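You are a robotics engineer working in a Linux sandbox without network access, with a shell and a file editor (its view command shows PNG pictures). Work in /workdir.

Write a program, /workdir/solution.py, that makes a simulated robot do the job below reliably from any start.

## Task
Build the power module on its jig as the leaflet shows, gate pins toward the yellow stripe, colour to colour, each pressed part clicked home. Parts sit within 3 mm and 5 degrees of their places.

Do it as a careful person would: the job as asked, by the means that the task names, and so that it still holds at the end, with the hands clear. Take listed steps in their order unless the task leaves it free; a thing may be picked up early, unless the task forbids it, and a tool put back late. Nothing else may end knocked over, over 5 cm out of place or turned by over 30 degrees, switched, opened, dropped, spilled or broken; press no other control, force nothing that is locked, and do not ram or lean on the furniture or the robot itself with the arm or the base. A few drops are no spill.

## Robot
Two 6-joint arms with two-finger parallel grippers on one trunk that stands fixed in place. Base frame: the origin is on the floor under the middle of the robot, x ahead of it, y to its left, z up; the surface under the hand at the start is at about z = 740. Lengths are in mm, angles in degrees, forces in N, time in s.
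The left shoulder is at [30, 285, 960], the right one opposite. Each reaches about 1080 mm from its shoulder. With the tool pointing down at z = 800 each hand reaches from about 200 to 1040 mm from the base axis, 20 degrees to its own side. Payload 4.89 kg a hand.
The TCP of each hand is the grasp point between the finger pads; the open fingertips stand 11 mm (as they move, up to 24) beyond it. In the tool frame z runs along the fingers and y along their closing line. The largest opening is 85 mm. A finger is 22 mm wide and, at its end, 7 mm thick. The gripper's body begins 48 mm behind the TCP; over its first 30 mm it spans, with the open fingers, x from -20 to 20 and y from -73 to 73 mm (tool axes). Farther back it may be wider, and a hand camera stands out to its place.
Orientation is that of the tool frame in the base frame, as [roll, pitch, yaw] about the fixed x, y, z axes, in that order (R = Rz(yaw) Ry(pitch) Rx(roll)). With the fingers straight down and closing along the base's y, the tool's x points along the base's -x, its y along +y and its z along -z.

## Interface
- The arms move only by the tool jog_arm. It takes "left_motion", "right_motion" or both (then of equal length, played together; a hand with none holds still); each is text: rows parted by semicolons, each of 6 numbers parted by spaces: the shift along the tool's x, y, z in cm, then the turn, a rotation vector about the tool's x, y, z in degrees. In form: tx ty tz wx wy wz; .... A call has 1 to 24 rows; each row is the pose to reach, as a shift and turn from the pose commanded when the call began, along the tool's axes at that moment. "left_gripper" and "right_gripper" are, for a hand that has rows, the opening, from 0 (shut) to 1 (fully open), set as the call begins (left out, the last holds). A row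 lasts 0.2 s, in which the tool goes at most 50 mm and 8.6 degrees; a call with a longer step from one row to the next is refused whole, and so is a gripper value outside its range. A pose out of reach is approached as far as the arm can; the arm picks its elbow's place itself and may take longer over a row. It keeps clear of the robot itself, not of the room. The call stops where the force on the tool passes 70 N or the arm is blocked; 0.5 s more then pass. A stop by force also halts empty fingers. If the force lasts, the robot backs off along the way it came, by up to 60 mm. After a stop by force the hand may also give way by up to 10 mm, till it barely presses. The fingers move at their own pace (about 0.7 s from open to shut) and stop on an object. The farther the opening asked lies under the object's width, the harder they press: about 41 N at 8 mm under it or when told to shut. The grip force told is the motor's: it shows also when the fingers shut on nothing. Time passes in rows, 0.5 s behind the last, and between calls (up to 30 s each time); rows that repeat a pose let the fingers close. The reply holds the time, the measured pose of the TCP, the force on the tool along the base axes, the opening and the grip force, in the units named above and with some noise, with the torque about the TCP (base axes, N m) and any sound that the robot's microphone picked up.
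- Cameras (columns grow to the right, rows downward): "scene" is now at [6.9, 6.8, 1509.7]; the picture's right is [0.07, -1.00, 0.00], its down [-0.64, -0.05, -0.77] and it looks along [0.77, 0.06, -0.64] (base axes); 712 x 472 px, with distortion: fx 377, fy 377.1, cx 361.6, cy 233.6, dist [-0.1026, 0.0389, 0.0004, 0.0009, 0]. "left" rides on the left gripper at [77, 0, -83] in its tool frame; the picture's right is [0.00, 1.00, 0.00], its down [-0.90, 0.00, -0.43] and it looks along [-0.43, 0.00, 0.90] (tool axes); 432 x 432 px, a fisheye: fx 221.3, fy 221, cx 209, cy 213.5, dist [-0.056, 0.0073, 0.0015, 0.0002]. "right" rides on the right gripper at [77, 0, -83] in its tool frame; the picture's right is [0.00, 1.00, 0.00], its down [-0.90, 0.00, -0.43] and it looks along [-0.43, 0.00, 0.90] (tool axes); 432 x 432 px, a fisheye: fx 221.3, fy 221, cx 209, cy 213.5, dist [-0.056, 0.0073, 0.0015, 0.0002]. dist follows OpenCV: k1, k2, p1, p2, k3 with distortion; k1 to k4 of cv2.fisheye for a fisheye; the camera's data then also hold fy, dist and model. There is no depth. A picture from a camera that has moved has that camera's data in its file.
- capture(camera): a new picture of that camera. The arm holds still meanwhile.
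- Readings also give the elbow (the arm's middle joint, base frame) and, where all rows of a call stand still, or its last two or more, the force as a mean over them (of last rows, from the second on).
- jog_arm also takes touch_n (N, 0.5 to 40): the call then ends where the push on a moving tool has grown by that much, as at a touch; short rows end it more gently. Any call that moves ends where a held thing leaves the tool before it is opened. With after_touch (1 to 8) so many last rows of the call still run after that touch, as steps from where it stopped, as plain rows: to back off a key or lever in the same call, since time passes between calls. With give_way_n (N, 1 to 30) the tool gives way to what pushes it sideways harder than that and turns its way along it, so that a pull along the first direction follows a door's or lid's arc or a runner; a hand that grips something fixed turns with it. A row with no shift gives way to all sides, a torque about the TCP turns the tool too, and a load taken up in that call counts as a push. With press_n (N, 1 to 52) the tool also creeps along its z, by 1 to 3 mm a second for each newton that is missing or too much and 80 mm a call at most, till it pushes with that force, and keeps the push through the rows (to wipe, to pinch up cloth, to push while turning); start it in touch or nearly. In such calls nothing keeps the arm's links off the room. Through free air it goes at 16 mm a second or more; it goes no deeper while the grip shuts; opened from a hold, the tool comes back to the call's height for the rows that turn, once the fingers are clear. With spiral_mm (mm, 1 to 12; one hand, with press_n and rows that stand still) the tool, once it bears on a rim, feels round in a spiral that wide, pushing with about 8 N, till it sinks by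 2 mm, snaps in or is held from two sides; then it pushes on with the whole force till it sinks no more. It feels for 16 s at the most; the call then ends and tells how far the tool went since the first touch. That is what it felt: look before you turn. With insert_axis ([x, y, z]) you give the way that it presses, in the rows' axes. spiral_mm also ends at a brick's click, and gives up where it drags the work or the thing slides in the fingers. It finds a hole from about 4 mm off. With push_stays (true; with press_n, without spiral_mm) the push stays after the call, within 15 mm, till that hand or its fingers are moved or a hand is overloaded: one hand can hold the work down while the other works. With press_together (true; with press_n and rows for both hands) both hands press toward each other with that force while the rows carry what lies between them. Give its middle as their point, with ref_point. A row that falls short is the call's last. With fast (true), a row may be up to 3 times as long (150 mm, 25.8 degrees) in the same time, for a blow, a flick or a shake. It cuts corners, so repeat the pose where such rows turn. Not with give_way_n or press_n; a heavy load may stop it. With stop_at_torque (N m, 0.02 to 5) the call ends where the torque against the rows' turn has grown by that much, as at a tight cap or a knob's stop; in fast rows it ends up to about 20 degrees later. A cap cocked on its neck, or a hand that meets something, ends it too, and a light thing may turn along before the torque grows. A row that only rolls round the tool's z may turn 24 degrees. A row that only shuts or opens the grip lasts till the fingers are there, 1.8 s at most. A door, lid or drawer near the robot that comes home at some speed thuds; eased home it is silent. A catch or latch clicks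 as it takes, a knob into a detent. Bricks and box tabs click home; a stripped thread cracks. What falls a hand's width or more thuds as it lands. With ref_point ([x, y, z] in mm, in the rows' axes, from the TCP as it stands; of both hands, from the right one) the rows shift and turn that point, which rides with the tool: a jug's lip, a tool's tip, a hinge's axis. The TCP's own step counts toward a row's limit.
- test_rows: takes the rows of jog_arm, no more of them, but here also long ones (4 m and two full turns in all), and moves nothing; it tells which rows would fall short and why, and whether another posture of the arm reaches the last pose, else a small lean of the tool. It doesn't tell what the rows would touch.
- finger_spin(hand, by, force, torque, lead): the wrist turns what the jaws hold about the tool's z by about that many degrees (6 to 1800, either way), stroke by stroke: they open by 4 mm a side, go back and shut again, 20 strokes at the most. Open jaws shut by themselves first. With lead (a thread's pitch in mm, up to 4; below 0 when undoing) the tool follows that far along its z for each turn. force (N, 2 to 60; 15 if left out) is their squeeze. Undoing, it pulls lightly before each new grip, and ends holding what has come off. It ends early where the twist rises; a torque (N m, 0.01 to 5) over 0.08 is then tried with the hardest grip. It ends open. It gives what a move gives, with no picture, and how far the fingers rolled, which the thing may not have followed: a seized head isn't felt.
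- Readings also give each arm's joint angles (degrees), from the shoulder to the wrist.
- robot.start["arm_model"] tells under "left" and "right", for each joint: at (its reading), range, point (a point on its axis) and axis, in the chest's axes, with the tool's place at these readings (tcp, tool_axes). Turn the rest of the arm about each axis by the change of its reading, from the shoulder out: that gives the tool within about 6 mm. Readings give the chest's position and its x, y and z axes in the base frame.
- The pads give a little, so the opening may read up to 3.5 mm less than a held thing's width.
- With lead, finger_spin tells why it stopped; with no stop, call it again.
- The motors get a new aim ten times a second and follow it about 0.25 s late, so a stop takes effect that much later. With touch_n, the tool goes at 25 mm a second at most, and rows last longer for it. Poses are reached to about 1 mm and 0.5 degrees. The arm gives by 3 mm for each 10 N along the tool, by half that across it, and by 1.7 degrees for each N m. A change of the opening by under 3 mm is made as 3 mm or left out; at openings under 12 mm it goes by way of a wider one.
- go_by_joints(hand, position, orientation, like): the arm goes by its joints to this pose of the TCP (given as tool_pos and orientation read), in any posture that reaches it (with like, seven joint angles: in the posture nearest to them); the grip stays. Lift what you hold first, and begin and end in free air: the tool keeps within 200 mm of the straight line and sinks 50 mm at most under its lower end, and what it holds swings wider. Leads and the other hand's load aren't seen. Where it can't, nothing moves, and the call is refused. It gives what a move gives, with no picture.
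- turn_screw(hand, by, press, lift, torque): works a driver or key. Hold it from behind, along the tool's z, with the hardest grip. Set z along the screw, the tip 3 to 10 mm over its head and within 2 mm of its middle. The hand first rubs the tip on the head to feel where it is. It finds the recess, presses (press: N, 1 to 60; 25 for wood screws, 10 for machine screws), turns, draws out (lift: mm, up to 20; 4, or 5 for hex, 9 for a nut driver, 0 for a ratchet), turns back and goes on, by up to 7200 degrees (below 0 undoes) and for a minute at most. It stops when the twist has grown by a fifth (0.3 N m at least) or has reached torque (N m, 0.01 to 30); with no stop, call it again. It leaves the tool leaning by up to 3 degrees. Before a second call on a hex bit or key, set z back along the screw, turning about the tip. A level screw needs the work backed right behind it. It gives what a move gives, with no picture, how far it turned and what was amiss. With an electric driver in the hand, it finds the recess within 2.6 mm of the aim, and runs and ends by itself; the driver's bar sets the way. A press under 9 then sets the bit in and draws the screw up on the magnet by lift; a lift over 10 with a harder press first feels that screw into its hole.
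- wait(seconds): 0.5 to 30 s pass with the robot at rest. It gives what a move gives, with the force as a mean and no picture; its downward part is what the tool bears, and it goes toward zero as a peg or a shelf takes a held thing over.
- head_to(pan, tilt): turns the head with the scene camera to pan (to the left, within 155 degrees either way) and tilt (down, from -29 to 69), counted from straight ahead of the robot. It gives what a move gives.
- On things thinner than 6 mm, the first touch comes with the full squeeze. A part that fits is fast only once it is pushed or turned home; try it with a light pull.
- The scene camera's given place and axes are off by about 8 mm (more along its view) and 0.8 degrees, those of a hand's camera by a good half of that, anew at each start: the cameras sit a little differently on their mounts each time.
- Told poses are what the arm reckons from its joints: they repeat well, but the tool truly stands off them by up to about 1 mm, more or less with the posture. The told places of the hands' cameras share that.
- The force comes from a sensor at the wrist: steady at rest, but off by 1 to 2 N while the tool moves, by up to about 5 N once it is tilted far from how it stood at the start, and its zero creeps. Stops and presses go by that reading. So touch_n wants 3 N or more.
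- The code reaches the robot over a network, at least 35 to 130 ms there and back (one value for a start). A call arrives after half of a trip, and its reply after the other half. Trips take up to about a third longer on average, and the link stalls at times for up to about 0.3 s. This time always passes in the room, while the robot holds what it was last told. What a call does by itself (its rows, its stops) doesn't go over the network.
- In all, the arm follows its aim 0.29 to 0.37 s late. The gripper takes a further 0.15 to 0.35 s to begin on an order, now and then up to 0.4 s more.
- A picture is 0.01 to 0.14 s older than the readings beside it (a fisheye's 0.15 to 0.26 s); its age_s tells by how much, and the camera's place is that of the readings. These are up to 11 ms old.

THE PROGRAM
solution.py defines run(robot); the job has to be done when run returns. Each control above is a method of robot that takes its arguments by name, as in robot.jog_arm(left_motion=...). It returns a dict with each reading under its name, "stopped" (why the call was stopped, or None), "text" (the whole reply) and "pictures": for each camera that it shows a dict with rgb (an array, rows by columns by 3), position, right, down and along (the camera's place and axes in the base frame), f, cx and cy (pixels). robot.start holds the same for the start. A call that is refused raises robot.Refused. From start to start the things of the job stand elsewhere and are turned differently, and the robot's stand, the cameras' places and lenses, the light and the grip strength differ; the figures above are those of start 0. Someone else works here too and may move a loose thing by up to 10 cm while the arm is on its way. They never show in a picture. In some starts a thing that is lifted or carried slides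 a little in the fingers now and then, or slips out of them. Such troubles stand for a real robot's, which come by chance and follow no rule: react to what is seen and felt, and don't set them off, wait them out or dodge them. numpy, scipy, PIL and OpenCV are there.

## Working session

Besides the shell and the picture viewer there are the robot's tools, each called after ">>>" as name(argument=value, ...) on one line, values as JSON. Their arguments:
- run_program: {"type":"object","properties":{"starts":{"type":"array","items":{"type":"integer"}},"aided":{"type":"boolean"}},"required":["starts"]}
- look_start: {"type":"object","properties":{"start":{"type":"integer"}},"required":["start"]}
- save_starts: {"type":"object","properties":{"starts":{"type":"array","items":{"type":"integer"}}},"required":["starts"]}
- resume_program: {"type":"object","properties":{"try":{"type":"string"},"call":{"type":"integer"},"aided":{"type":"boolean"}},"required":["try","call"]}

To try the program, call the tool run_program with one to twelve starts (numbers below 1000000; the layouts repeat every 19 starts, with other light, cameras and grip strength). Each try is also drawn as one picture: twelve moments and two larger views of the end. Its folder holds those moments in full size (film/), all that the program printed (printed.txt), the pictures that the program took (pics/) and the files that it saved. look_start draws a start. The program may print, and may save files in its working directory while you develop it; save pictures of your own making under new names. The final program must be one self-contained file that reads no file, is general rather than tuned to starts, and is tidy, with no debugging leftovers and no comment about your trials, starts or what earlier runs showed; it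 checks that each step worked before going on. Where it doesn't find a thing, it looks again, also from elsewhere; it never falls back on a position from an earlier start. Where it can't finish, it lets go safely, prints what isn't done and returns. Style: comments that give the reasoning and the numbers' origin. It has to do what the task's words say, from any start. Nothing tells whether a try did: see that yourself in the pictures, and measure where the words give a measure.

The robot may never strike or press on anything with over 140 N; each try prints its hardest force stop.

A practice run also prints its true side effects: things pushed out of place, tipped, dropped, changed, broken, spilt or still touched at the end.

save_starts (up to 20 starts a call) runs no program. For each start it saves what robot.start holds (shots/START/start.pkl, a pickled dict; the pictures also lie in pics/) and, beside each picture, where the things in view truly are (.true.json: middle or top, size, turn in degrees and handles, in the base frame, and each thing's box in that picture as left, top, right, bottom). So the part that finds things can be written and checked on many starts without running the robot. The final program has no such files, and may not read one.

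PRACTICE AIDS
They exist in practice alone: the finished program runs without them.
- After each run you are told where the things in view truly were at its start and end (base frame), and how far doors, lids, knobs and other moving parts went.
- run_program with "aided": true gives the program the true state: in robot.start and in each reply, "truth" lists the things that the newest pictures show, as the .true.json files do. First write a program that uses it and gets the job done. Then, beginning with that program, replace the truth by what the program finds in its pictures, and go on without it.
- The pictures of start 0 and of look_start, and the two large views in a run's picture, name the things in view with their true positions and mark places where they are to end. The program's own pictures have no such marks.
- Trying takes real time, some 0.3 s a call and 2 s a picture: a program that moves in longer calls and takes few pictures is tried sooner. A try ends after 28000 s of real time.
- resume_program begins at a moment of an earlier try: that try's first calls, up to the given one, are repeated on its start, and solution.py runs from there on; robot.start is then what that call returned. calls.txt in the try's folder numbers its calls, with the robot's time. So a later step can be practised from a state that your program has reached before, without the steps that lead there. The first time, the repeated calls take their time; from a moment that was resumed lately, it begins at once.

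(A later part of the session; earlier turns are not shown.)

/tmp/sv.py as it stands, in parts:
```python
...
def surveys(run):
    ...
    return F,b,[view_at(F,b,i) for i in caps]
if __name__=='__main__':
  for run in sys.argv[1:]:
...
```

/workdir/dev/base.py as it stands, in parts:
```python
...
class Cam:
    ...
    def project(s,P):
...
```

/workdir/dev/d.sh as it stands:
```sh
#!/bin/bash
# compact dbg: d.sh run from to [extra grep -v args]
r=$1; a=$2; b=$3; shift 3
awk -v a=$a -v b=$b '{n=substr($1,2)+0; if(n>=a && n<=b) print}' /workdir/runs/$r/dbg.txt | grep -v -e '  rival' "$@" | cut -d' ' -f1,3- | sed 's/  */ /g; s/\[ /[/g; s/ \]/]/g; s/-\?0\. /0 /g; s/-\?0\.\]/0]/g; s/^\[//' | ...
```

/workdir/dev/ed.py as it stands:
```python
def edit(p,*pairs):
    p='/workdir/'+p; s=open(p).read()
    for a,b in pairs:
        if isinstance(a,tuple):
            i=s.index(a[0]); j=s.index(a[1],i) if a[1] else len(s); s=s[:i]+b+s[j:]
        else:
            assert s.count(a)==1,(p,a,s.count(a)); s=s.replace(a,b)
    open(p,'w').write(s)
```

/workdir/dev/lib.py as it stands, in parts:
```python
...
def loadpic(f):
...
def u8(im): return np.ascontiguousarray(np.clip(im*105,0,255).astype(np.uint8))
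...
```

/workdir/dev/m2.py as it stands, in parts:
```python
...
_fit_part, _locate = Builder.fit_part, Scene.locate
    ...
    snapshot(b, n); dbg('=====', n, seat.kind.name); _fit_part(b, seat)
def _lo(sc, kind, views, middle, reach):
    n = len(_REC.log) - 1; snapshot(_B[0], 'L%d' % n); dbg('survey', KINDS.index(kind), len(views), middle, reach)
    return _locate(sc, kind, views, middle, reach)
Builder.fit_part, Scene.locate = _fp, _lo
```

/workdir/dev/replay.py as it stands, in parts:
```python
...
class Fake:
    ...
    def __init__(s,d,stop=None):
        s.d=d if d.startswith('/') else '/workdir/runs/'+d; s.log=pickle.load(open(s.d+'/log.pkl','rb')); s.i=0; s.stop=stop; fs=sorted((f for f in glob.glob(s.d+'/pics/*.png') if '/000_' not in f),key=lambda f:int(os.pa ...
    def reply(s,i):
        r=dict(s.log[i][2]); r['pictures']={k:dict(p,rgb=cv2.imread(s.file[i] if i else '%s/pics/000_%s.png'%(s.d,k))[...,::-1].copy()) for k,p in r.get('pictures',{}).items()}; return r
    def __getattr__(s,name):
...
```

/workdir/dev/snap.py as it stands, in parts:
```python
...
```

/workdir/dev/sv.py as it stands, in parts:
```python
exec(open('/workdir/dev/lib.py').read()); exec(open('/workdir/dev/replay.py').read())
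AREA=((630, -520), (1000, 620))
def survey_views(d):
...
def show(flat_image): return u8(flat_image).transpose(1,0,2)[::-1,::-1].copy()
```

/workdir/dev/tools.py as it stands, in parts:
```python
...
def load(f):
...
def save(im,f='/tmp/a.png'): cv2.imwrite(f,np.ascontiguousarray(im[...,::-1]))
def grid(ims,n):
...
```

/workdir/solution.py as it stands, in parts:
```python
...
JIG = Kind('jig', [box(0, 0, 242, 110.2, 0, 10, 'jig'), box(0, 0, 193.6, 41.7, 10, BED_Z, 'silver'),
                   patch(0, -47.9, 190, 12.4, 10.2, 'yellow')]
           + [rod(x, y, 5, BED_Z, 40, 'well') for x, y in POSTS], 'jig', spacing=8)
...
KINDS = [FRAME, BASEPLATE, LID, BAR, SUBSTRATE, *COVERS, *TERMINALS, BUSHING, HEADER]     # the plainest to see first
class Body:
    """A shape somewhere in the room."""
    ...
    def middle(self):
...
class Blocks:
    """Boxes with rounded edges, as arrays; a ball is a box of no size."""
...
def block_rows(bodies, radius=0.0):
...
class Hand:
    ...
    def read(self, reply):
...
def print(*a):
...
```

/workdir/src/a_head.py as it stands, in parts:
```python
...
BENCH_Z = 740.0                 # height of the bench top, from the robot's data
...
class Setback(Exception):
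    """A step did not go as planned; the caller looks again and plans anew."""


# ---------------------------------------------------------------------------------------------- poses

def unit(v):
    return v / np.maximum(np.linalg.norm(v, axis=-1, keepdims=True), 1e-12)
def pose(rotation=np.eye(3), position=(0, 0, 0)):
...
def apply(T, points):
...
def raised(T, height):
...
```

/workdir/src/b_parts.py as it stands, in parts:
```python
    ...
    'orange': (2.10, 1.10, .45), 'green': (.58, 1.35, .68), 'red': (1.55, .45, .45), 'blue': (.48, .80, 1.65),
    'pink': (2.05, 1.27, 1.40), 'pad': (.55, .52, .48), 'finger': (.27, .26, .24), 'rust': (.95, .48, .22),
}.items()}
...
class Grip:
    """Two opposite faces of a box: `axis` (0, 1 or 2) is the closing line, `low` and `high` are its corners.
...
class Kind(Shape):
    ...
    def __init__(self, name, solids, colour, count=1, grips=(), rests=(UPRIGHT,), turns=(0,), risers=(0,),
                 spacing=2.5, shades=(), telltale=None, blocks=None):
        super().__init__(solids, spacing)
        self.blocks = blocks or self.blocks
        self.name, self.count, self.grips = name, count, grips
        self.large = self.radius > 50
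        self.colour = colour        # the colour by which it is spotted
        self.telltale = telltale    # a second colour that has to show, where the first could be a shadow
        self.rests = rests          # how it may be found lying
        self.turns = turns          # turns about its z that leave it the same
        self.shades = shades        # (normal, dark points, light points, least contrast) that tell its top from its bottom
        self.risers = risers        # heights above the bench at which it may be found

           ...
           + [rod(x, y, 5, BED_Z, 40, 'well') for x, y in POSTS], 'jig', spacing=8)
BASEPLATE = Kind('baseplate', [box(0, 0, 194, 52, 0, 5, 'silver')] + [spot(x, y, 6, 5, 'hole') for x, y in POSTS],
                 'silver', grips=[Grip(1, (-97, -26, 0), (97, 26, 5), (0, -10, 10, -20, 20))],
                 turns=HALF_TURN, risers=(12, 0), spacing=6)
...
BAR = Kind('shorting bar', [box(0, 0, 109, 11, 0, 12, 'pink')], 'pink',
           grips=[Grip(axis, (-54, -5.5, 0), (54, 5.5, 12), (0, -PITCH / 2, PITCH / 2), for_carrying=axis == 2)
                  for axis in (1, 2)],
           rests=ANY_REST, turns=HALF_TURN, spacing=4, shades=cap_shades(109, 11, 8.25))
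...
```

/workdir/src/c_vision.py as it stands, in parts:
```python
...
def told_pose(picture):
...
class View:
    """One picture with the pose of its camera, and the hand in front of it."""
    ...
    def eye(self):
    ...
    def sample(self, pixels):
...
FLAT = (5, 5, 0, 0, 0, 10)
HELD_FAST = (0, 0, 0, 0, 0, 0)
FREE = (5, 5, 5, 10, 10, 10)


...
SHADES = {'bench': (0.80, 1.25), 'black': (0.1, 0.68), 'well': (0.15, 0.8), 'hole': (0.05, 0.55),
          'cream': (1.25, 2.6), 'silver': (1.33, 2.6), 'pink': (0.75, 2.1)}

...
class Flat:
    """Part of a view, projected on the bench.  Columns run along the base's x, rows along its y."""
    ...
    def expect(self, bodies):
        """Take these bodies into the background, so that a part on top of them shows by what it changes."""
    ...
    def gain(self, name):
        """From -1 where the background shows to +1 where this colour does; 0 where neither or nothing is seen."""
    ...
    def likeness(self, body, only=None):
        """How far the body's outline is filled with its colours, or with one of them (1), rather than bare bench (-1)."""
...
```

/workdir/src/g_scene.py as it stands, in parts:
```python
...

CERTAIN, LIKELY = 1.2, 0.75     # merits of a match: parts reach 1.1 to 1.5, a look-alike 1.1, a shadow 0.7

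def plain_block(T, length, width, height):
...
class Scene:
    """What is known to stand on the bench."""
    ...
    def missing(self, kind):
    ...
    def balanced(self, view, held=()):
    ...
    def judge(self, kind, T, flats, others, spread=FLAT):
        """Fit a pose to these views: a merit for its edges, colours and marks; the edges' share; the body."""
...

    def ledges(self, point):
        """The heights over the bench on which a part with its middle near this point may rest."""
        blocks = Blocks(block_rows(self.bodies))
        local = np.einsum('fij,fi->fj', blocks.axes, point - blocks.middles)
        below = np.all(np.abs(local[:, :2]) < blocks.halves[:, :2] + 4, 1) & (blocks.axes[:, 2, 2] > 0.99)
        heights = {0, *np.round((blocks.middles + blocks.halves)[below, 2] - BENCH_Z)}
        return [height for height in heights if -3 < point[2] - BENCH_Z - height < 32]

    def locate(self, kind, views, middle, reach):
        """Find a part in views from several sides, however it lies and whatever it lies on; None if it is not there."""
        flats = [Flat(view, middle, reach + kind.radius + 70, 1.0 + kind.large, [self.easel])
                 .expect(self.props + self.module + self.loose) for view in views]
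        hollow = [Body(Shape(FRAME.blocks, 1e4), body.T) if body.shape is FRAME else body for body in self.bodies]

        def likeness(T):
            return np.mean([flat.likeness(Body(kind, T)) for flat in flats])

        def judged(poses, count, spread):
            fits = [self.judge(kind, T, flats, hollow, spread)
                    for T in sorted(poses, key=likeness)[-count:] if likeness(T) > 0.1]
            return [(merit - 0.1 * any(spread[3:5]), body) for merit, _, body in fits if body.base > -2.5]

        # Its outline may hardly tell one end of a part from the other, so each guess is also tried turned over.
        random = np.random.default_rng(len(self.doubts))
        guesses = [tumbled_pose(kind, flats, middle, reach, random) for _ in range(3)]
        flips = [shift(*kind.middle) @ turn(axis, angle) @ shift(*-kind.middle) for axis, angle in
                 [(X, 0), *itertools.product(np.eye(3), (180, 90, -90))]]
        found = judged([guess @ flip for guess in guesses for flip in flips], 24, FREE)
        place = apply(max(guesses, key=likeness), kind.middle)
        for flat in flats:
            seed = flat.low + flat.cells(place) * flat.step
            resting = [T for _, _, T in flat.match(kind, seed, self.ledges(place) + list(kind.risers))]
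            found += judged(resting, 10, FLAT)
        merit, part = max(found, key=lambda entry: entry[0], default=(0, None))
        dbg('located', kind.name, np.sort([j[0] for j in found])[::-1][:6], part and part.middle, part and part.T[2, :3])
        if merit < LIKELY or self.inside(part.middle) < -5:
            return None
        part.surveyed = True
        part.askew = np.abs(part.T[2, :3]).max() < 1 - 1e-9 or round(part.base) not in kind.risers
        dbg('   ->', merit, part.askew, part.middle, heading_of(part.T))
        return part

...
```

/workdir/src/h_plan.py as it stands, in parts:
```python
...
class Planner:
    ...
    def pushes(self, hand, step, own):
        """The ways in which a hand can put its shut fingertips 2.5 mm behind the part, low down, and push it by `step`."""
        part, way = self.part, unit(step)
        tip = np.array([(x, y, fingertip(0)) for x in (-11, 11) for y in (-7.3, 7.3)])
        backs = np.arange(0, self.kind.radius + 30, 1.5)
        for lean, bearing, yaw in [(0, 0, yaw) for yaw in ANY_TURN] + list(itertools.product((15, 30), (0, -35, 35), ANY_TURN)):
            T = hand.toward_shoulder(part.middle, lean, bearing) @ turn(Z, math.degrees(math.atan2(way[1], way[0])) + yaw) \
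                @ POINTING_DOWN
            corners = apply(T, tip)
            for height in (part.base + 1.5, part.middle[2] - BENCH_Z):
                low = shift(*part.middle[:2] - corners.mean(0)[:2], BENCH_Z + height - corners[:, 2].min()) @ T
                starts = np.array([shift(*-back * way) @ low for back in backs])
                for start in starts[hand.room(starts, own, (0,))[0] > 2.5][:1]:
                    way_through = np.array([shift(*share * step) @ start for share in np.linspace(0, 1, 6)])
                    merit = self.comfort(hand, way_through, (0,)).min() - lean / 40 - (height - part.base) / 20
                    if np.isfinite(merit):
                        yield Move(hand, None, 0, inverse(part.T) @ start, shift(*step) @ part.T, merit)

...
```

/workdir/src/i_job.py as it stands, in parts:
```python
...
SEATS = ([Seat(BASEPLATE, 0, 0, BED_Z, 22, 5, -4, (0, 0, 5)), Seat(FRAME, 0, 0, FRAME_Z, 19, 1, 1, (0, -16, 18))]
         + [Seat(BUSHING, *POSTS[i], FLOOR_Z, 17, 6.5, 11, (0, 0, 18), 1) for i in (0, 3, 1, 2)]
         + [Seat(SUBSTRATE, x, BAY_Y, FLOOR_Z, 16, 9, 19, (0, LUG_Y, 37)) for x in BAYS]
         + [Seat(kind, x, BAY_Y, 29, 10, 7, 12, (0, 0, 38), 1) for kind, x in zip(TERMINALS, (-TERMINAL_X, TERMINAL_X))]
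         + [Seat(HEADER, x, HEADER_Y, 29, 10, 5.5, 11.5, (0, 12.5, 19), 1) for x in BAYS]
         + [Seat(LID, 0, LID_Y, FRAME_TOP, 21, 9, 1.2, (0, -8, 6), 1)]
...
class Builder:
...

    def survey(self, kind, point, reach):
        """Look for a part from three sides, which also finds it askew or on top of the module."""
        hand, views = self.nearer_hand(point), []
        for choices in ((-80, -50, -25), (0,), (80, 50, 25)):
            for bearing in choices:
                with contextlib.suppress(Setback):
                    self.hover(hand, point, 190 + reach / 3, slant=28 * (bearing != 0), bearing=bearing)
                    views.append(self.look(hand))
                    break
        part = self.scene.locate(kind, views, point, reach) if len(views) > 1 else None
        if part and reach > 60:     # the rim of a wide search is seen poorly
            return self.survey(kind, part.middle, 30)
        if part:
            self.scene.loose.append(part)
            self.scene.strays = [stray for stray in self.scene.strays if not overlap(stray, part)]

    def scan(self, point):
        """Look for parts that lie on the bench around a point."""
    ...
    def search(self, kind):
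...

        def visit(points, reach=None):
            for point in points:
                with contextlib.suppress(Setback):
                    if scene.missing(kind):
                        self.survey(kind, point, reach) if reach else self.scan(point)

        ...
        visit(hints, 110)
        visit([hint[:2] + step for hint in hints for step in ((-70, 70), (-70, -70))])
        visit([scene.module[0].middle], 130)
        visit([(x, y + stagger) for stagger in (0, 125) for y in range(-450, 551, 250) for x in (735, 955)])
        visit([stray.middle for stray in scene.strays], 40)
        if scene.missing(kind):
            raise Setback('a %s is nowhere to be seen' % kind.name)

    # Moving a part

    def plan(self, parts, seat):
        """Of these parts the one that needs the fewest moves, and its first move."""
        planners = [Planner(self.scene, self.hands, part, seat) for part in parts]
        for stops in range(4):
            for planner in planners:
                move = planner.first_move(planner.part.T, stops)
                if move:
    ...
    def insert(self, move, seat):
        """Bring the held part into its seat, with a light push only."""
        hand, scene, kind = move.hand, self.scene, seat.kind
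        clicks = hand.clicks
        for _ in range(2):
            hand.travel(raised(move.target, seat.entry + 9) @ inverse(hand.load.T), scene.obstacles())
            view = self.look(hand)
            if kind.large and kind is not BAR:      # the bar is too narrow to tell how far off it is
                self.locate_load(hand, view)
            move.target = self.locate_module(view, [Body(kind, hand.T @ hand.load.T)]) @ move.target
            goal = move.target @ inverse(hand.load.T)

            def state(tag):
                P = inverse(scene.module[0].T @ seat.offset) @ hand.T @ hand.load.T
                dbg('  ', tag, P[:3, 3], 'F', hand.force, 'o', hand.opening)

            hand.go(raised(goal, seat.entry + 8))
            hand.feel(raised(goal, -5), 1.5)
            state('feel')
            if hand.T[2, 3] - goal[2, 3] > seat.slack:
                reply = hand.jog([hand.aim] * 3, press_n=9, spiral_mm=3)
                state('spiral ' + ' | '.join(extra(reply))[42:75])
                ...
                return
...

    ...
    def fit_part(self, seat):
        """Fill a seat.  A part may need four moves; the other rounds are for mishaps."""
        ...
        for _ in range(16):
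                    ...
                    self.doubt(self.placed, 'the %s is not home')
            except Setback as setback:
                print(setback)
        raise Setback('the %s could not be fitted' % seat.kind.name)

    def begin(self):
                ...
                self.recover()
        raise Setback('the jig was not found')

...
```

```bash
cd /workdir; cat runs/018_start*/printed.txt | grep -c 'on purpose'; for s in 0 1 2 3 4 5 14; do echo "== $s"; n=$(grep -n INJECT runs/018_start$s/dbg.txt | tail -1 | cut -d: -f1); tail -n +$n runs/018_start$s/dbg.txt | grep -e INJECT -e located -e '\->' | head -4 | cut -d' ' -f1,3- | sed 's/  */ /g; s/\[ /[/g; s/ \]/]/g; s/-\?0\. /0 /g; s/-\?0\.\]/0]/g; s/^\[//' | cut -c1-120; done; cp solution.py /tmp/solution_018.py; printf 'def run(robot):\n    pass\n' > solution.py
```

```text
59
== 0
135 INJECT over [-88. 16. 58.]
144 located bushing [1.08 1.06 1.05 1. 1. 1.] [816.99 34.53 777.9] [0 1. 0]
144 -> 1.08 True [816.99 34.53 777.9] 73.01
150 located bushing [1.01 1.01 1.01 0.97 0.97 0.97] [816.81 34.73 777.9] [0 1. 0]
== 1
67 INJECT over [-51.76 16.07 55.]
76 located baseplate [] None None
88 located baseplate [] None None
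145 located baseplate [] None None
== 2
682 INJECT over [89.09 -29.97 71.3]
690 located header [0.66 0.58 0.58 0.47 0.46 0.46] [799.85 -110.99 753.5] [0 1. 0]
700 located header [0.1 0.1 0.02 0.02 -0.15 -0.15] [800.26 -111.22 749.] [-1. 0 0]
751 located header [] None None
== 3
710 INJECT low [42.2 -22.9 60]
719 located header [] None None
731 located header [0.45 -0.12 -0.12 -0.13 -0.13 -0.15] [934.47 -164.45 743.5] [0 1. 0]
786 located header [] None None
== 4
344 INJECT over [-62.13 -8.91 64.42]
354 located bushing [1.21 1.21 1.18 1.07 1.07 1.07] [834.43 -19.97 772.05] [0 0 1.]
354 -> 1.21 True [834.43 -19.97 772.05] 4.23
362 located bushing [1.17 1.17 1.16 0.77 0.74 0.67] [834.49 -19.9 772.05] [0 0 1.]
== 5
69 INJECT any [0 0 50.5]
78 located baseplate [-0.22 -0.24 -0.24] [591.67 42. 742.5] [0 0 1.]
90 located baseplate [] None None
147 located baseplate [-0.15 -0.15 -0.24 -0.25] [590.4 -27.75 742.5] [0 0 1.]
== 14
545 INJECT over [29.54 -18.47 89.21]
553 located red terminal [0.56 0.55 0.55 0.54 0.53 0.51] [808.55 15.86 772.] [0 1. 0]
565 located red terminal [0.51 0.51 0.51 0.5 0.5 0.5] [815.66 18.45 767.] [0 1. 0]
622 located red terminal [0.53 0.5 0.5 0.5 0.5 0.5] [807.62 13.51 773.] [0 1. 0]
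```

>>> resume_program(try="018_start1", call=88)

```text
start 1: the program ran to its end; ended at 196 s after 0 calls; force stops 0; side effects: none; picture: runs/019_start1/film.png
truly, at the start (base frame, mm): module baseplate middle [917.0, 311.0, 754.0], turned -88.0 degrees; case frame middle [750.0, 203.0, 749.0], turned 17.0 degrees; die substrate middle [727.0, 382.0, 758.0], turned -105.0 degrees; die substrate middle [659.0, 38.0, 758.0], turned -171.0 degrees; die substrate middle [806.0, 343.0, 758.0], turned 29.0 degrees; corner bushing middle [960.0, 107.0, 747.0], turned 72.0 degrees; corner bushing middle [733.0, -104.0, 747.0], turned 78.0 degrees; corner bushing middle [707.0, 102.0, 747.0], turned -56.0 degrees; gate pin header middle [868.0, -224.0, 743.0], turned 13.0 degrees; gate pin header middle [689.0, -251.0, 743.0], turned 149.0 degrees; gate pin header middle [685.0, -144.0, 743.0], turned 42.0 degrees; red supply terminal middle [635.0, -101.0, 759.0], turned -104.0 degrees; blue supply terminal middle [858.0, -180.0, 759.0], turned -115.0 degrees; module lid middle [871.0, -328.0, 755.0], turned -91.0 degrees; orange lug cover middle [758.0, -153.0, 745.0], turned 6.0 degrees; green lug cover middle [897.0, -148.0, 745.0], turned 14.0 degrees
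truly, at the end (base frame, mm): module baseplate middle [864.0, 81.0, 766.0], turned 45.0 degrees; case frame middle [750.0, 203.0, 749.0], turned 17.0 degrees; die substrate middle [727.0, 382.0, 758.0], turned -105.0 degrees; die substrate middle [659.0, 38.0, 758.0], turned -171.0 degrees; die substrate middle [806.0, 343.0, 758.0], turned 29.0 degrees; corner bushing middle [960.0, 107.0, 747.0], turned 72.0 degrees; corner bushing middle [733.0, -104.0, 747.0], turned 78.0 degrees; corner bushing middle [707.0, 102.0, 747.0], turned -56.0 degrees; gate pin header middle [868.0, -224.0, 743.0], turned 13.0 degrees; gate pin header middle [689.0, -251.0, 743.0], turned 149.0 degrees; gate pin header middle [685.0, -144.0, 743.0], turned 42.0 degrees; red supply terminal middle [635.0, -101.0, 759.0], turned -104.0 degrees; blue supply terminal middle [858.0, -180.0, 759.0], turned -115.0 degrees; module lid middle [871.0, -328.0, 755.0], turned -91.0 degrees; orange lug cover middle [758.0, -153.0, 745.0], turned 6.0 degrees; green lug cover middle [897.0, -148.0, 745.0], turned 14.0 degrees
```

```bash
cd /workdir; ls runs/019_start1 runs/019_start1/pics | head -30; head -3 runs/019_start1/calls.txt
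```

```text
runs/019_start1:
calls.txt
film
film.png
pics
printed.txt
solution.py

runs/019_start1/pics:
109_left.json
109_left.png
1 3.2 s jog_arm
2 5.9 s jog_arm
3 6.0 s capture
```

```bash
cd /workdir; cat dev/build.sh; cat > /tmp/p3.py <<'E'
exec(open('dev/ed.py').read())
edit('src/a_head.py',
('''    """A step did not go as planned; the caller looks again and plans anew."""
''','''    """A step did not go as planned; the caller looks again and plans anew."""


class DeadEnd(Exception):
    """The job cannot be finished."""
'''))
edit('src/g_scene.py',
('''    def locate(self, kind, views, middle, reach):
        """Find a part in views from several sides, however it lies and whatever it lies on; None if it is not there."""''',
'''    def locate(self, kind, views, middle, reach, least=LIKELY):
        """Find a part in views from several sides, however it lies and whatever it lies on; None if it is not there."""'''),
('''        def judged(poses, count, spread):
            fits = [self.judge(kind, T, flats, hollow, spread)
                    for T in sorted(poses, key=likeness)[-count:] if likeness(T) > 0.1]
''','''        def likeliest(poses, count):
            return [T for T in sorted(poses, key=likeness)[-count:] if likeness(T) > 0.1]

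        def judged(poses, spread):
            fits = [self.judge(kind, T, flats, hollow, spread) for T in poses]
'''),
("judged([guess @ flip for guess in guesses for flip in flips], 24, FREE)","judged(likeliest([guess @ flip for guess in guesses for flip in flips], 24), FREE)"),
('''            found += judged(resting, 10, FLAT)
''','''            found += judged(likeliest(resting, 10), FLAT)
        # In its own seat a part has much the colour of what it covers, so that only its edges show.
        seats = [self.module[0].T @ seat.offset for seat in SEATS[len(self.module) - 1:] if seat.kind is kind]
        found += judged([raised(T, 1) for T in seats if math.dist(T[:2, 3], middle[:2]) < reach], LEVEL)
'''),
("if merit < LIKELY or self.inside","if merit < least or self.inside"))
edit('src/c_vision.py',("HELD_FAST = (0, 0, 0, 0, 0, 0)\n","HELD_FAST = (0, 0, 0, 0, 0, 0)\nLEVEL = (2, 2, 2, 0, 0, 2)\n"))
edit('src/h_plan.py',
("[3::3]","[1::3]"),
("""        backs = np.arange(0, self.kind.radius + 30, 1.5)
""","""        backs = np.arange(0, self.kind.radius + 30, 1.5)
        top = apply(part.T, self.kind.corners)[:, 2].max()
        ledges = self.scene.ledges(np.r_[(part.middle - (self.kind.radius + 3) * way)[:2], top], 9)
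        heights = [part.base + 1.5] + [ledge + 1.1 for ledge in ledges if part.base + 2 < ledge < top - BENCH_Z - 1.8]
"""),
("for height in (part.base + 1.5, part.middle[2] - BENCH_Z):","for height in heights:"))
edit('src/g_scene.py',
(("    def ledges(self","    def locate"),'''    def ledges(self, point, margin):
        """The heights over the bench of the level tops that lie under a point, or up to `margin` beside it."""
        blocks = Blocks(block_rows(self.bodies))
        local = np.einsum('fij,fi->fj', blocks.axes, point - blocks.middles)
        under = np.all(np.abs(local[:, :2]) < blocks.halves[:, :2] + margin, 1) & (blocks.axes[:, 2, 2] > 0.99)
        heights = {0, *np.round((blocks.middles + blocks.halves)[under, 2] - BENCH_Z, 1)}
        return [height for height in heights if -3 < point[2] - BENCH_Z - height < 32]

'''),("self.ledges(place)","self.ledges(place, 4)"))
edit('src/i_job.py',
("def survey(self, kind, point, reach):","def survey(self, kind, point, reach, least=LIKELY):"),
("self.scene.locate(kind, views, point, reach) if len(views) > 1 else None","self.scene.locate(kind, views, point, reach, FAINT if reach > 60 else least) if len(views) > 1 else None"),
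("return self.survey(kind, part.middle, 30)","return self.survey(kind, part.middle, 30, least)"),
(("        def visit(points, reach=None):","    # Moving a part"),'''        def visit(points, *survey):
            for point in points:
                with contextlib.suppress(Setback):
                    if scene.missing(kind):
                        self.survey(kind, point, *survey) if survey else self.scan(point)

        for least in (LIKELY, FAINT):       # when it is nowhere else, a poor match is worth a try
            visit(hints)
            visit(hints, 110, least)
            visit([hint[:2] + step for hint in hints for step in ((-70, 70), (-70, -70))])
            visit([apply(scene.module[0].T, side * 70 * X) for side in (-1, 1)], 80, least)
            visit([(x, y + stagger) for stagger in (0, 125) for y in range(-450, 551, 250) for x in (735, 955)])
            visit([stray.middle for stray in scene.strays], 40, least)
        if scene.missing(kind):
            raise DeadEnd('a %s is nowhere to be seen' % kind.name)

'''),
("raise Setback('the %s could not be fitted'","raise DeadEnd('the %s could not be fitted'"),
("raise Setback('the jig was not found')","raise DeadEnd('the jig was not found')"),
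("""    except Setback as setback:
        print('Stopped: %s. Not fitted: %s' % (setback,""","""    except (DeadEnd, Setback) as reason:
        print('Stopped: %s. Not fitted: %s' % (reason,"""))
edit('src/g_scene.py',("CERTAIN, LIKELY = 1.2, 0.75     # merits of a match: parts reach 1.1 to 1.5, a look-alike 1.1, a shadow 0.7",
"# Merits of a match: parts in the open reach 1.1 to 1.5, a look-alike 1.1, a shadow or a half hidden part 0.7.\nCERTAIN, LIKELY, FAINT = 1.2, 0.75, 0.48"))
edit('dev/m2.py',("def _lo(sc, kind, views, middle, reach):","def _lo(sc, kind, views, middle, reach, *a):"),("return _locate(sc, kind, views, middle, reach)","return _locate(sc, kind, views, middle, reach, *a)"))
E
python3 /tmp/p3.py
cat > dev/mkresume.py <<'E'
"""mkresume.py RUN CALL SNAP [seats]: builds solution.py that goes on after CALL with the scene of SNAP."""
import sys,pickle,base64,os,re
run,call,snap=sys.argv[1],int(sys.argv[2]),sys.argv[3]; more=int(sys.argv[4]) if len(sys.argv)>4 else 1
d='/workdir/runs/'+run; log=pickle.load(open(d+'/log.pkl','rb')); s=pickle.load(open(d+'/snap%s.pkl'%snap,'rb'))
last={side:[l[2] for l in log[:call+1] if side+'_tool_pos' in l[2]][-1] for side in('left','right')}
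side='left' if 'left_motion' in log[call][1] else 'right'
blob=base64.b64encode(pickle.dumps((log[0][2],last,s,side if snap[0]=='L' else None,more))).decode()
open('/tmp/resume_main.py','w').write('''
def run(robot):
    import base64
    start,last,d,side,more=_pk.loads(base64.b64decode("%s"))
    robot.start=start; robot.log[0]=('start',{},start); b=Builder(robot)
    def body(r):
        if isinstance(r[0],tuple): return plain_block(r[1],2*r[0][0],2*r[0][1],r[0][2])
        return Body(JIG if r[0]<0 else KINDS[r[0]],r[1])
    for k in ('module','loose','props','strays'): setattr(b.scene,k,[body(r) for r in d[k]])
    b.scene.easel=body(d['easel']); b.scene.outline=d['outline']
    for h,(m,e) in zip(b.hands,d['hands']):
        h.mounts=m; h.mount_error=e; mean=np.mean(m,0); h.mount=pose(Rotation.from_matrix(mean[:3,:3]).as_matrix(),mean[:3,3])
        h.read(last[h.side]); h.aim=h.T
        if h.side==side: b.scene.hints.append(h.T[:3,3].copy())
    try:
        for seat in SEATS[d['n']:d['n']+more]: b.fit_part(seat)
        print('ok')
    except DeadEnd as e: print('dead end',e)
'''%blob)
os.system('cd /workdir; dev/build.sh dev/m2.py /tmp/resume_main.py')
E
python3 - <<'E'
exec(open('/workdir/dev/ed.py').read())
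edit('dev/replay.py',("dict(p,rgb=cv2.imread(s.file[i] if i else '%s/pics/000_%s.png'%(s.d,k))[...,::-1].copy())","dict(p,rgb=cv2.imread(s.file[i])[...,::-1].copy() if i else None)"),
("if l[0]=='capture'],fs))","if l[0]=='capture'][::-1],fs[::-1]))"))
E
python3 dev/mkresume.py 018_start1 67 L76
```

```text
#!/bin/bash
# usage: dev/build.sh [main.py]  -> solution.py (with recorder, unless main is "final")
cd /workdir
python - "$@" <<'P'
import sys,glob
parts=[open(f).read().rstrip('\n') for f in sorted(glob.glob('src/*.py'))]
if sys.argv[1:]!=['final']:
    parts+=[open(f).read().rstrip('\n') for f in sys.argv[1:]]+[open('dev/recorder.py').read().rstrip('\n')]
open('solution.py','w').write('\n\n\n'.join(parts)+'\n')
P
python -c "compile(open('/workdir/solution.py').read(),'s','exec')" && wc -l solution.py
2093 solution.py
```

>>> resume_program(try="018_start1", call=67)

```text
start 1: the program ran to its end; ended at 156 s after 0 calls; force stops 0; side effects: none; picture: runs/020_start1/film.png
truly, at the start (base frame, mm): module baseplate middle [917.0, 311.0, 754.0], turned -88.0 degrees; case frame middle [750.0, 203.0, 749.0], turned 17.0 degrees; die substrate middle [727.0, 382.0, 758.0], turned -105.0 degrees; die substrate middle [659.0, 38.0, 758.0], turned -171.0 degrees; die substrate middle [806.0, 343.0, 758.0], turned 29.0 degrees; corner bushing middle [960.0, 107.0, 747.0], turned 72.0 degrees; corner bushing middle [733.0, -104.0, 747.0], turned 78.0 degrees; corner bushing middle [707.0, 102.0, 747.0], turned -56.0 degrees; gate pin header middle [868.0, -224.0, 743.0], turned 13.0 degrees; gate pin header middle [689.0, -251.0, 743.0], turned 149.0 degrees; gate pin header middle [685.0, -144.0, 743.0], turned 42.0 degrees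; red supply terminal middle [635.0, -101.0, 759.0], turned -104.0 degrees; blue supply terminal middle [858.0, -180.0, 759.0], turned -115.0 degrees; module lid middle [871.0, -328.0, 755.0], turned -91.0 degrees; orange lug cover middle [758.0, -153.0, 745.0], turned 6.0 degrees; green lug cover middle [897.0, -148.0, 745.0], turned 14.0 degrees
truly, at the end (base frame, mm): module baseplate middle [864.0, 81.0, 766.0], turned 45.0 degrees; case frame middle [750.0, 203.0, 749.0], turned 17.0 degrees; die substrate middle [727.0, 382.0, 758.0], turned -105.0 degrees; die substrate middle [659.0, 38.0, 758.0], turned -171.0 degrees; die substrate middle [806.0, 343.0, 758.0], turned 29.0 degrees; corner bushing middle [960.0, 107.0, 747.0], turned 72.0 degrees; corner bushing middle [733.0, -104.0, 747.0], turned 78.0 degrees; corner bushing middle [707.0, 102.0, 747.0], turned -56.0 degrees; gate pin header middle [868.0, -224.0, 743.0], turned 13.0 degrees; gate pin header middle [689.0, -251.0, 743.0], turned 149.0 degrees; gate pin header middle [685.0, -144.0, 743.0], turned 42.0 degrees; red supply terminal middle [635.0, -101.0, 759.0], turned -104.0 degrees; blue supply terminal middle [858.0, -180.0, 759.0], turned -115.0 degrees; module lid middle [871.0, -328.0, 755.0], turned -91.0 degrees; orange lug cover middle [758.0, -153.0, 745.0], turned 6.0 degrees; green lug cover middle [897.0, -148.0, 745.0], turned 14.0 degrees
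CRASH Traceback (most recent call last):
  File "solution.py", line 2089, in run
    try: _inner(_REC)
         ~~~~~~^^^^^^
  File "solution.py", line 2056, in run
    for seat in SEATS[d['n']:d['n']+more]: b.fit_part(seat)
                             ~~~~~~^~~~~
TypeError: can only concatenate str (not "int") to str
```

```bash
cd /workdir; sed -i "s/SEATS\[d\['n'\]:d\['n'\]+more\]/SEATS[len(d['module'])-1:][:more]/" dev/mkresume.py; python3 dev/mkresume.py 018_start1 67 L76
```

```text
2093 solution.py
```

>>> resume_program(try="018_start1", call=67)

```text
start 1: the program ran to its end; ended at 518 s after 174 calls; force stops 0; side effects: none; picture: runs/021_start1/film.png
truly, at the start (base frame, mm): module baseplate middle [917.0, 311.0, 754.0], turned -88.0 degrees; case frame middle [750.0, 203.0, 749.0], turned 17.0 degrees; die substrate middle [727.0, 382.0, 758.0], turned -105.0 degrees; die substrate middle [659.0, 38.0, 758.0], turned -171.0 degrees; die substrate middle [806.0, 343.0, 758.0], turned 29.0 degrees; corner bushing middle [960.0, 107.0, 747.0], turned 72.0 degrees; corner bushing middle [733.0, -104.0, 747.0], turned 78.0 degrees; corner bushing middle [707.0, 102.0, 747.0], turned -56.0 degrees; gate pin header middle [868.0, -224.0, 743.0], turned 13.0 degrees; gate pin header middle [689.0, -251.0, 743.0], turned 149.0 degrees; gate pin header middle [685.0, -144.0, 743.0], turned 42.0 degrees; red supply terminal middle [635.0, -101.0, 759.0], turned -104.0 degrees; blue supply terminal middle [858.0, -180.0, 759.0], turned -115.0 degrees; module lid middle [871.0, -328.0, 755.0], turned -91.0 degrees; orange lug cover middle [758.0, -153.0, 745.0], turned 6.0 degrees; green lug cover middle [897.0, -148.0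, 745.0], turned 14.0 degrees
truly, at the end (base frame, mm): module baseplate middle [864.0, 81.0, 766.0], turned 45.0 degrees; case frame middle [750.0, 203.0, 749.0], turned 17.0 degrees; die substrate middle [727.0, 382.0, 758.0], turned -105.0 degrees; die substrate middle [659.0, 38.0, 758.0], turned -171.0 degrees; die substrate middle [806.0, 343.0, 758.0], turned 29.0 degrees; corner bushing middle [960.0, 107.0, 747.0], turned 72.0 degrees; corner bushing middle [733.0, -104.0, 747.0], turned 78.0 degrees; corner bushing middle [707.0, 102.0, 747.0], turned -56.0 degrees; gate pin header middle [868.0, -224.0, 743.0], turned 13.0 degrees; gate pin header middle [689.0, -251.0, 743.0], turned 149.0 degrees; gate pin header middle [685.0, -144.0, 743.0], turned 42.0 degrees; red supply terminal middle [635.0, -101.0, 759.0], turned -104.0 degrees; blue supply terminal middle [858.0, -180.0, 759.0], turned -115.0 degrees; module lid middle [871.0, -328.0, 755.0], turned -91.0 degrees; orange lug cover middle [758.0, -153.0, 745.0], turned 6.0 degrees; green lug cover middle [897.0, -148.0, 745.0], turned 14.0 degrees
dead end a baseplate is nowhere to be seen
```

```bash
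cd /workdir; cat > /tmp/g1.py <<'E'
exec(open('/tmp/sv.py').read().split("if __name__")[0])
def show(run,k,p,half=110,size=330):
    call,kind,n,mid,reach=list(surveys(run))[k]; F,b,views=survey_views(run,call,n); sc=b.scene; ims=[];g=[]
    for v in views:
        fl=Flat(v,p,half,1.0+kind.large,[sc.easel]).expect(sc.props+sc.module+sc.loose)
        ims.append(cv2.resize(u8(fl.image),(size,size),interpolation=cv2.INTER_CUBIC)); g.append(cv2.resize(u8(np.repeat((fl.gain(kind.colour)[...,None]+1)*1.2,3,2)),(size,size)))
    save(grid(ims+g,3)); return b,views,kind
E
python3 -c "
exec(open('/tmp/g1.py').read()); show('021_start1',0,(870,85),150)"
```

```text
(no output)
```

View /tmp/a.png

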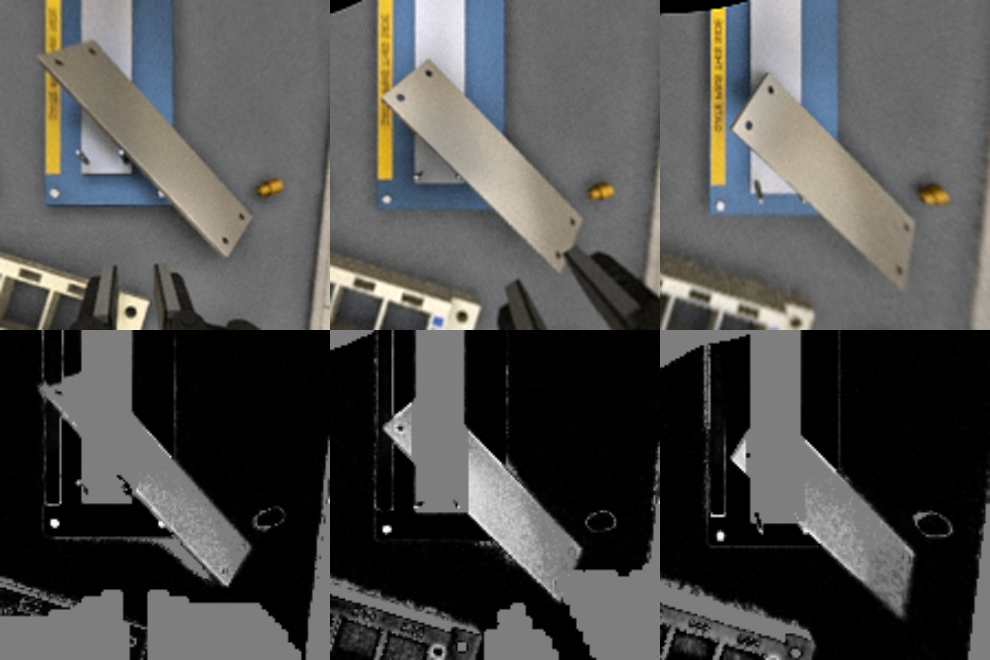

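```bash
cd /workdir; cat > /tmp/g2.py <<'E'
exec(open('/tmp/g1.py').read())
b,views,kind=show('021_start1',0,(870,85),150)
for v in views:
    pts=np.array([(864+t*.707,81+t*.707,766-t*.2) for t in (-60,-20,20,60)]+[(820,-20,758),(820,-60,758)])
    c=np.array([v.sample(v.project(p+np.random.randn(1,50,3)*(3,3,0))).mean((0,1)) for p in pts]); print(' '.join('%.2f %s'%(x.mean(),(x/x.mean()).round(2)) for x in c))
for s in range(0,19):
    for cam in ('left','scene'):
        f='shots/%d/pics/000_%s'%(s,cam); j=json.load(open(f+'.true.json')); j=j if isinstance(j,list) else j['things']; pic=loadpic(f); v=Scene().balanced(View(pic,told_pose(pic)))
        for t in j:
            if 'baseplate' in t['name'] and s%3==0:
                p=np.array([x for k,x in t.items() if k not in('name','box') and isinstance(x,list)][0],float)
                x=v.sample(v.project(p+np.random.randn(1,50,3)*(4,4,0))).mean((0,1)); print(s,cam,'%.2f'%x.mean(),(x/x.mean()).round(2))
E
python3 /tmp/g2.py; ls pics runs/*/pics -d | tr '\n' ' '
```

```text
1.12 [1.11 1.02 0.86] 1.20 [1.1  1.02 0.88] 1.27 [1.1  1.01 0.89] 1.28 [1.09 1.01 0.9 ] 1.62 [1.01 0.99 1.  ] 1.45 [1.03 0.99 0.98]
1.56 [1.07 1.01 0.92] 1.63 [1.06 1.01 0.93] 1.56 [1.07 1.01 0.92] 1.29 [1.1  1.01 0.89] 2.01 [0.98 0.98 1.03] 1.98 [0.99 0.98 1.03]
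1.55 [1.08 1.02 0.9 ] 1.50 [1.09 1.01 0.9 ] 1.38 [1.1  1.01 0.89] 1.20 [1.11 1.02 0.87] 1.83 [1.   0.99 1.01] 1.83 [1.   0.99 1.01]
0 left 1.95 [1.05 1.   0.95]
0 scene 0.24 [1.1  1.02 0.88]
3 left 2.01 [1.04 1.   0.96]
3 scene 1.93 [1.05 1.01 0.94]
6 left 1.90 [1.05 1.01 0.93]
6 scene 2.03 [1.06 1.01 0.93]
9 left 1.92 [1.04 1.   0.96]
9 scene 0.22 [1.24 1.09 0.67]
12 left 2.00 [1.05 1.01 0.94]
12 scene 2.00 [1.06 1.01 0.92]
15 left 1.81 [1.04 1.   0.96]
15 scene 1.11 [1.05 1.   0.95]
18 left 1.92 [1.07 1.01 0.92]
18 scene 1.79 [1.04 1.01 0.95]
pics runs/002_start1/pics runs/019_start1/pics runs/021_start1/pics 
```

```bash
cd /workdir; python3 - <<'E'
exec(open('dev/ed.py').read())
edit('src/b_parts.py',("'pad': (.55, .52, .48), 'finger': (.27, .26, .24), 'rust': (.95, .48, .22),","'nickel': (1.98, 1.87, 1.69), 'finger': (.27, .26, .24),"),
("194, 52, 0, 5, 'silver')","194, 52, 0, 5, 'nickel')"),("                 'silver', grips=[Grip(1, (-97","                 'nickel', grips=[Grip(1, (-97"))
edit('src/c_vision.py',("'silver': (1.33, 2.6),","'silver': (1.33, 2.6), 'nickel': (1.2, 2.6),"))
E
grep -n "'pad'\|'rust'" src/*.py; python3 /tmp/sv.py 021_start1 | head -4 | cut -c1-150; python3 dev/mkresume.py 018_start1 67 L76 2
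```

```text
start1 9 [1.2 1.2 1.2 1.2] ('baseplate [863.66  81.02 765.5 ] yaw 45.4 up [-0.12  0.48  0.87]', np.True_) 10s
start1 21 [0.56 0.56 0.56 0.56] None 10s
start1 29 [0.82 0.82 0.82 0.82] ('baseplate [853.66  70.87 767.93] yaw 45.5 up [-0.11 -0.49 -0.87]', np.True_) 12s
start1 78 [1.13 1.13 0.65 0.65] ('baseplate [863.48  81.1  765.44] yaw 45.4 up [-0.12  0.48  0.87]', np.True_) 10s
2093 solution.pyTraceback (most recent call last):
  File "/tmp/sv.py", line 17, in <module>
    print(run[4:],call,out[0][2][:4],p and (descr(p),p.askew),'%.0fs'%(time.time()-t),flush=True)
    ~~~~~^^^^^^^^^^^^^^^^^^^^^^^^^^^^^^^^^^^^^^^^^^^^^^^^^^^^^^^^^^^^^^^^^^^^^^^^^^^^^^^^^^^^^^^^
BrokenPipeError: [Errno 32] Broken pipe
Exception ignored on flushing sys.stdout:
BrokenPipeError: [Errno 32] Broken pipe
```

```bash
cd /workdir; python3 - <<'E'
exec(open('dev/ed.py').read())
edit('src/b_parts.py',("        self.large = self.radius > 50\n","        self.large = self.radius > 50\n        self.plate = self.large and len(rests) == 1     # too wide to turn over as it falls\n"))
edit('src/i_job.py',("if kind.large and kind is not BAR:      # the bar is too narrow to tell how far off it is","if kind.plate:"))
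edit('src/g_scene.py',("[(X, 0), *itertools.product(np.eye(3), (180, 90, -90))]]","[(X, 0), *itertools.product([Z] if kind.plate else [X, Y, Z], (180, 90, -90))]]"))
E
python3 dev/mkresume.py 018_start1 67 L76 2
```

```text
2094 solution.py
```

>>> resume_program(try="018_start1", call=67)

```text
start 1: the program ran to its end; ended at 398 s after 117 calls; force stops 0; side effects: none; picture: runs/022_start1/film.png
truly, at the start (base frame, mm): module baseplate middle [917.0, 311.0, 754.0], turned -88.0 degrees; case frame middle [750.0, 203.0, 749.0], turned 17.0 degrees; die substrate middle [727.0, 382.0, 758.0], turned -105.0 degrees; die substrate middle [659.0, 38.0, 758.0], turned -171.0 degrees; die substrate middle [806.0, 343.0, 758.0], turned 29.0 degrees; corner bushing middle [960.0, 107.0, 747.0], turned 72.0 degrees; corner bushing middle [733.0, -104.0, 747.0], turned 78.0 degrees; corner bushing middle [707.0, 102.0, 747.0], turned -56.0 degrees; gate pin header middle [868.0, -224.0, 743.0], turned 13.0 degrees; gate pin header middle [689.0, -251.0, 743.0], turned 149.0 degrees; gate pin header middle [685.0, -144.0, 743.0], turned 42.0 degrees; red supply terminal middle [635.0, -101.0, 759.0], turned -104.0 degrees; blue supply terminal middle [858.0, -180.0, 759.0], turned -115.0 degrees; module lid middle [871.0, -328.0, 755.0], turned -91.0 degrees; orange lug cover middle [758.0, -153.0, 745.0], turned 6.0 degrees; green lug cover middle [897.0, -148.0, 745.0], turned 14.0 degrees
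truly, at the end (base frame, mm): module baseplate middle [820.0, 0.0, 760.0], turned -90.0 degrees; case frame middle [821.0, 0.0, 770.0], turned -90.0 degrees; die substrate middle [659.0, 38.0, 758.0], turned -171.0 degrees; corner bushing middle [887.0, 117.0, 747.0], turned -163.0 degrees; corner bushing middle [960.0, 107.0, 747.0], turned 72.0 degrees; corner bushing middle [733.0, -104.0, 747.0], turned 78.0 degrees; corner bushing middle [707.0, 102.0, 747.0], turned -56.0 degrees; gate pin header middle [868.0, -224.0, 743.0], turned 13.0 degrees; gate pin header middle [689.0, -251.0, 743.0], turned 149.0 degrees; gate pin header middle [685.0, -144.0, 743.0], turned 42.0 degrees; red supply terminal middle [635.0, -101.0, 759.0], turned -104.0 degrees; blue supply terminal middle [858.0, -180.0, 759.0], turned -115.0 degrees; module lid middle [871.0, -328.0, 755.0], turned -91.0 degrees; orange lug cover middle [758.0, -153.0, 745.0], turned 6.0 degrees; green lug cover middle [897.0, -148.0, 745.0], turned 14.0 degrees; yellow lug cover middle [710.0, -325.0, 745.0], turned -125.0 degrees
the baseplate slipped out of the fingers
the frame slipped out of the fingers
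ok
```

```bash
cd /workdir; dev/d.sh 022_start1 0 70 -e found -e dropped -e stray | head -24; python3 dev/mkresume.py 018_start0 135 L144
```

```text
0 missing ['baseplate', 'bushing']
0 ===== 0 baseplate
9 survey 1 3 [835.9 51.9 810.3] 110
9 located baseplate [1.18 1.18 1.18 1.18 1.18 1.18] [863.68 81.01 765.45] [-0.12 0.48 0.87]
9 -> 1.18 True [863.68 81.01 765.45] 45.38
15 survey 1 3 [863.68 81.01 765.45] 30
15 located baseplate [1.11 1.11 1.1 1.1 1.1 1.1] [863.58 81.13 765.22] [-0.12 0.48 0.87]
15 -> 1.11 True [863.58 81.13 765.22] 45.4
15 plan baseplate stops 1 left w 52.0 lean 36.45 38.28 to [760 548. 740] merit 1.18 17
20 at grasp False [0.48 0.39 0.17] [0.07 0.03 -0.04]
26 set down True 7.1 [0.6 0.5 -3.1]
28 plan baseplate stops 0 left w 52.0 lean 0.0 0.0 to [819.9 0.11 758.] merit 2.27 2
30 plan baseplate stops 0 left w 52.0 lean 0.0 0.0 to [819.9 0.11 758.] merit 2.27 2
32 hover fit True [1.46] 1.92 [759.36 547.42 742.5]
34 at grasp False [-0.49 0.15 0.09] [-0.1 0 0.1]
37 PRINT the baseplate slipped out of the fingers
46 survey 1 3 [806.99 118.56 791.95] 110
46 located baseplate [0.75 0.75 0.62 0.62 0.59 0.58] [804.05 153.18 770.79] [0.12 -0.21 0.97]
46 -> 0.75 True [804.05 153.18 770.79] -60.31
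52 survey 1 3 [804.05 153.18 770.79] 30
52 located baseplate [1.21 1.21 0.63 0.63 0.62 0.62] [809.99 143.58 772.61] [0.11 -0.22 0.97]
52 -> 1.21 True [809.99 143.58 772.61] -60.35
52 plan baseplate stops 1 left w 52.0 lean 12.68 6.65 to [760 548. 740] merit 4.62 17
56 at grasp False [-0.32 -0.25 -0.3] [-0.02 -0.04 -0.33]
2094 solution.py
```

>>> resume_program(try="018_start0", call=135)

```text
start 0: the program ran to its end; ended at 513 s after 94 calls; force stops 0; side effects: none; picture: runs/023_start0/film.png
truly, at the start (base frame, mm): module baseplate middle [913.0, 289.0, 754.0], turned -87.0 degrees; case frame middle [813.0, 197.0, 749.0], turned 96.0 degrees; die substrate middle [683.0, 438.0, 758.0], turned 170.0 degrees; die substrate middle [722.0, 284.0, 758.0], turned -38.0 degrees; die substrate middle [668.0, -7.0, 758.0], turned 166.0 degrees; corner bushing middle [751.0, -63.0, 747.0], turned -153.0 degrees; corner bushing middle [686.0, -175.0, 747.0], turned -27.0 degrees; corner bushing middle [978.0, -259.0, 747.0], turned 71.0 degrees; gate pin header middle [935.0, -116.0, 743.0], turned 177.0 degrees; gate pin header middle [627.0, -441.0, 743.0], turned -7.0 degrees; gate pin header middle [880.0, -479.0, 743.0], turned 52.0 degrees; red supply terminal middle [788.0, -199.0, 759.0], turned -103.0 degrees; blue supply terminal middle [698.0, -300.0, 759.0], turned -75.0 degrees; module lid middle [890.0, -351.0, 755.0], turned -126.0 degrees; orange lug cover middle [690.0, -240.0, 745.0], turned -156.0 degrees; green lug cover middle [906.0, -163.0, 745.0], turned 105.0 degrees
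truly, at the end (base frame, mm): module baseplate middle [820.0, -51.0, 760.0], turned 90.0 degrees; case frame middle [820.0, -50.0, 770.0], turned -90.0 degrees; die substrate middle [722.0, 284.0, 758.0], turned -38.0 degrees; die substrate middle [668.0, -7.0, 758.0], turned 166.0 degrees; corner bushing middle [755.0, -67.0, 747.0], turned 161.0 degrees; corner bushing middle [836.0, 38.0, 772.0], turned -117.0 degrees; corner bushing middle [976.0, 0.0, 747.0], turned 111.0 degrees; gate pin header middle [935.0, -116.0, 743.0], turned 177.0 degrees; gate pin header middle [627.0, -441.0, 743.0], turned -7.0 degrees; gate pin header middle [880.0, -479.0, 743.0], turned 52.0 degrees; red supply terminal middle [788.0, -199.0, 759.0], turned -103.0 degrees; blue supply terminal middle [698.0, -300.0, 759.0], turned -75.0 degrees; module lid middle [890.0, -351.0, 755.0], turned -126.0 degrees; orange lug cover middle [690.0, -240.0, 745.0], turned -156.0 degrees; green lug cover middle [906.0, -163.0, 745.0], turned 105.0 degrees; yellow lug cover middle [871.0, -250.0, 745.0], turned 134.0 degrees
the bushing has to be pushed into the open first
the fingers did not get hold of the bushing as they should
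ok
```

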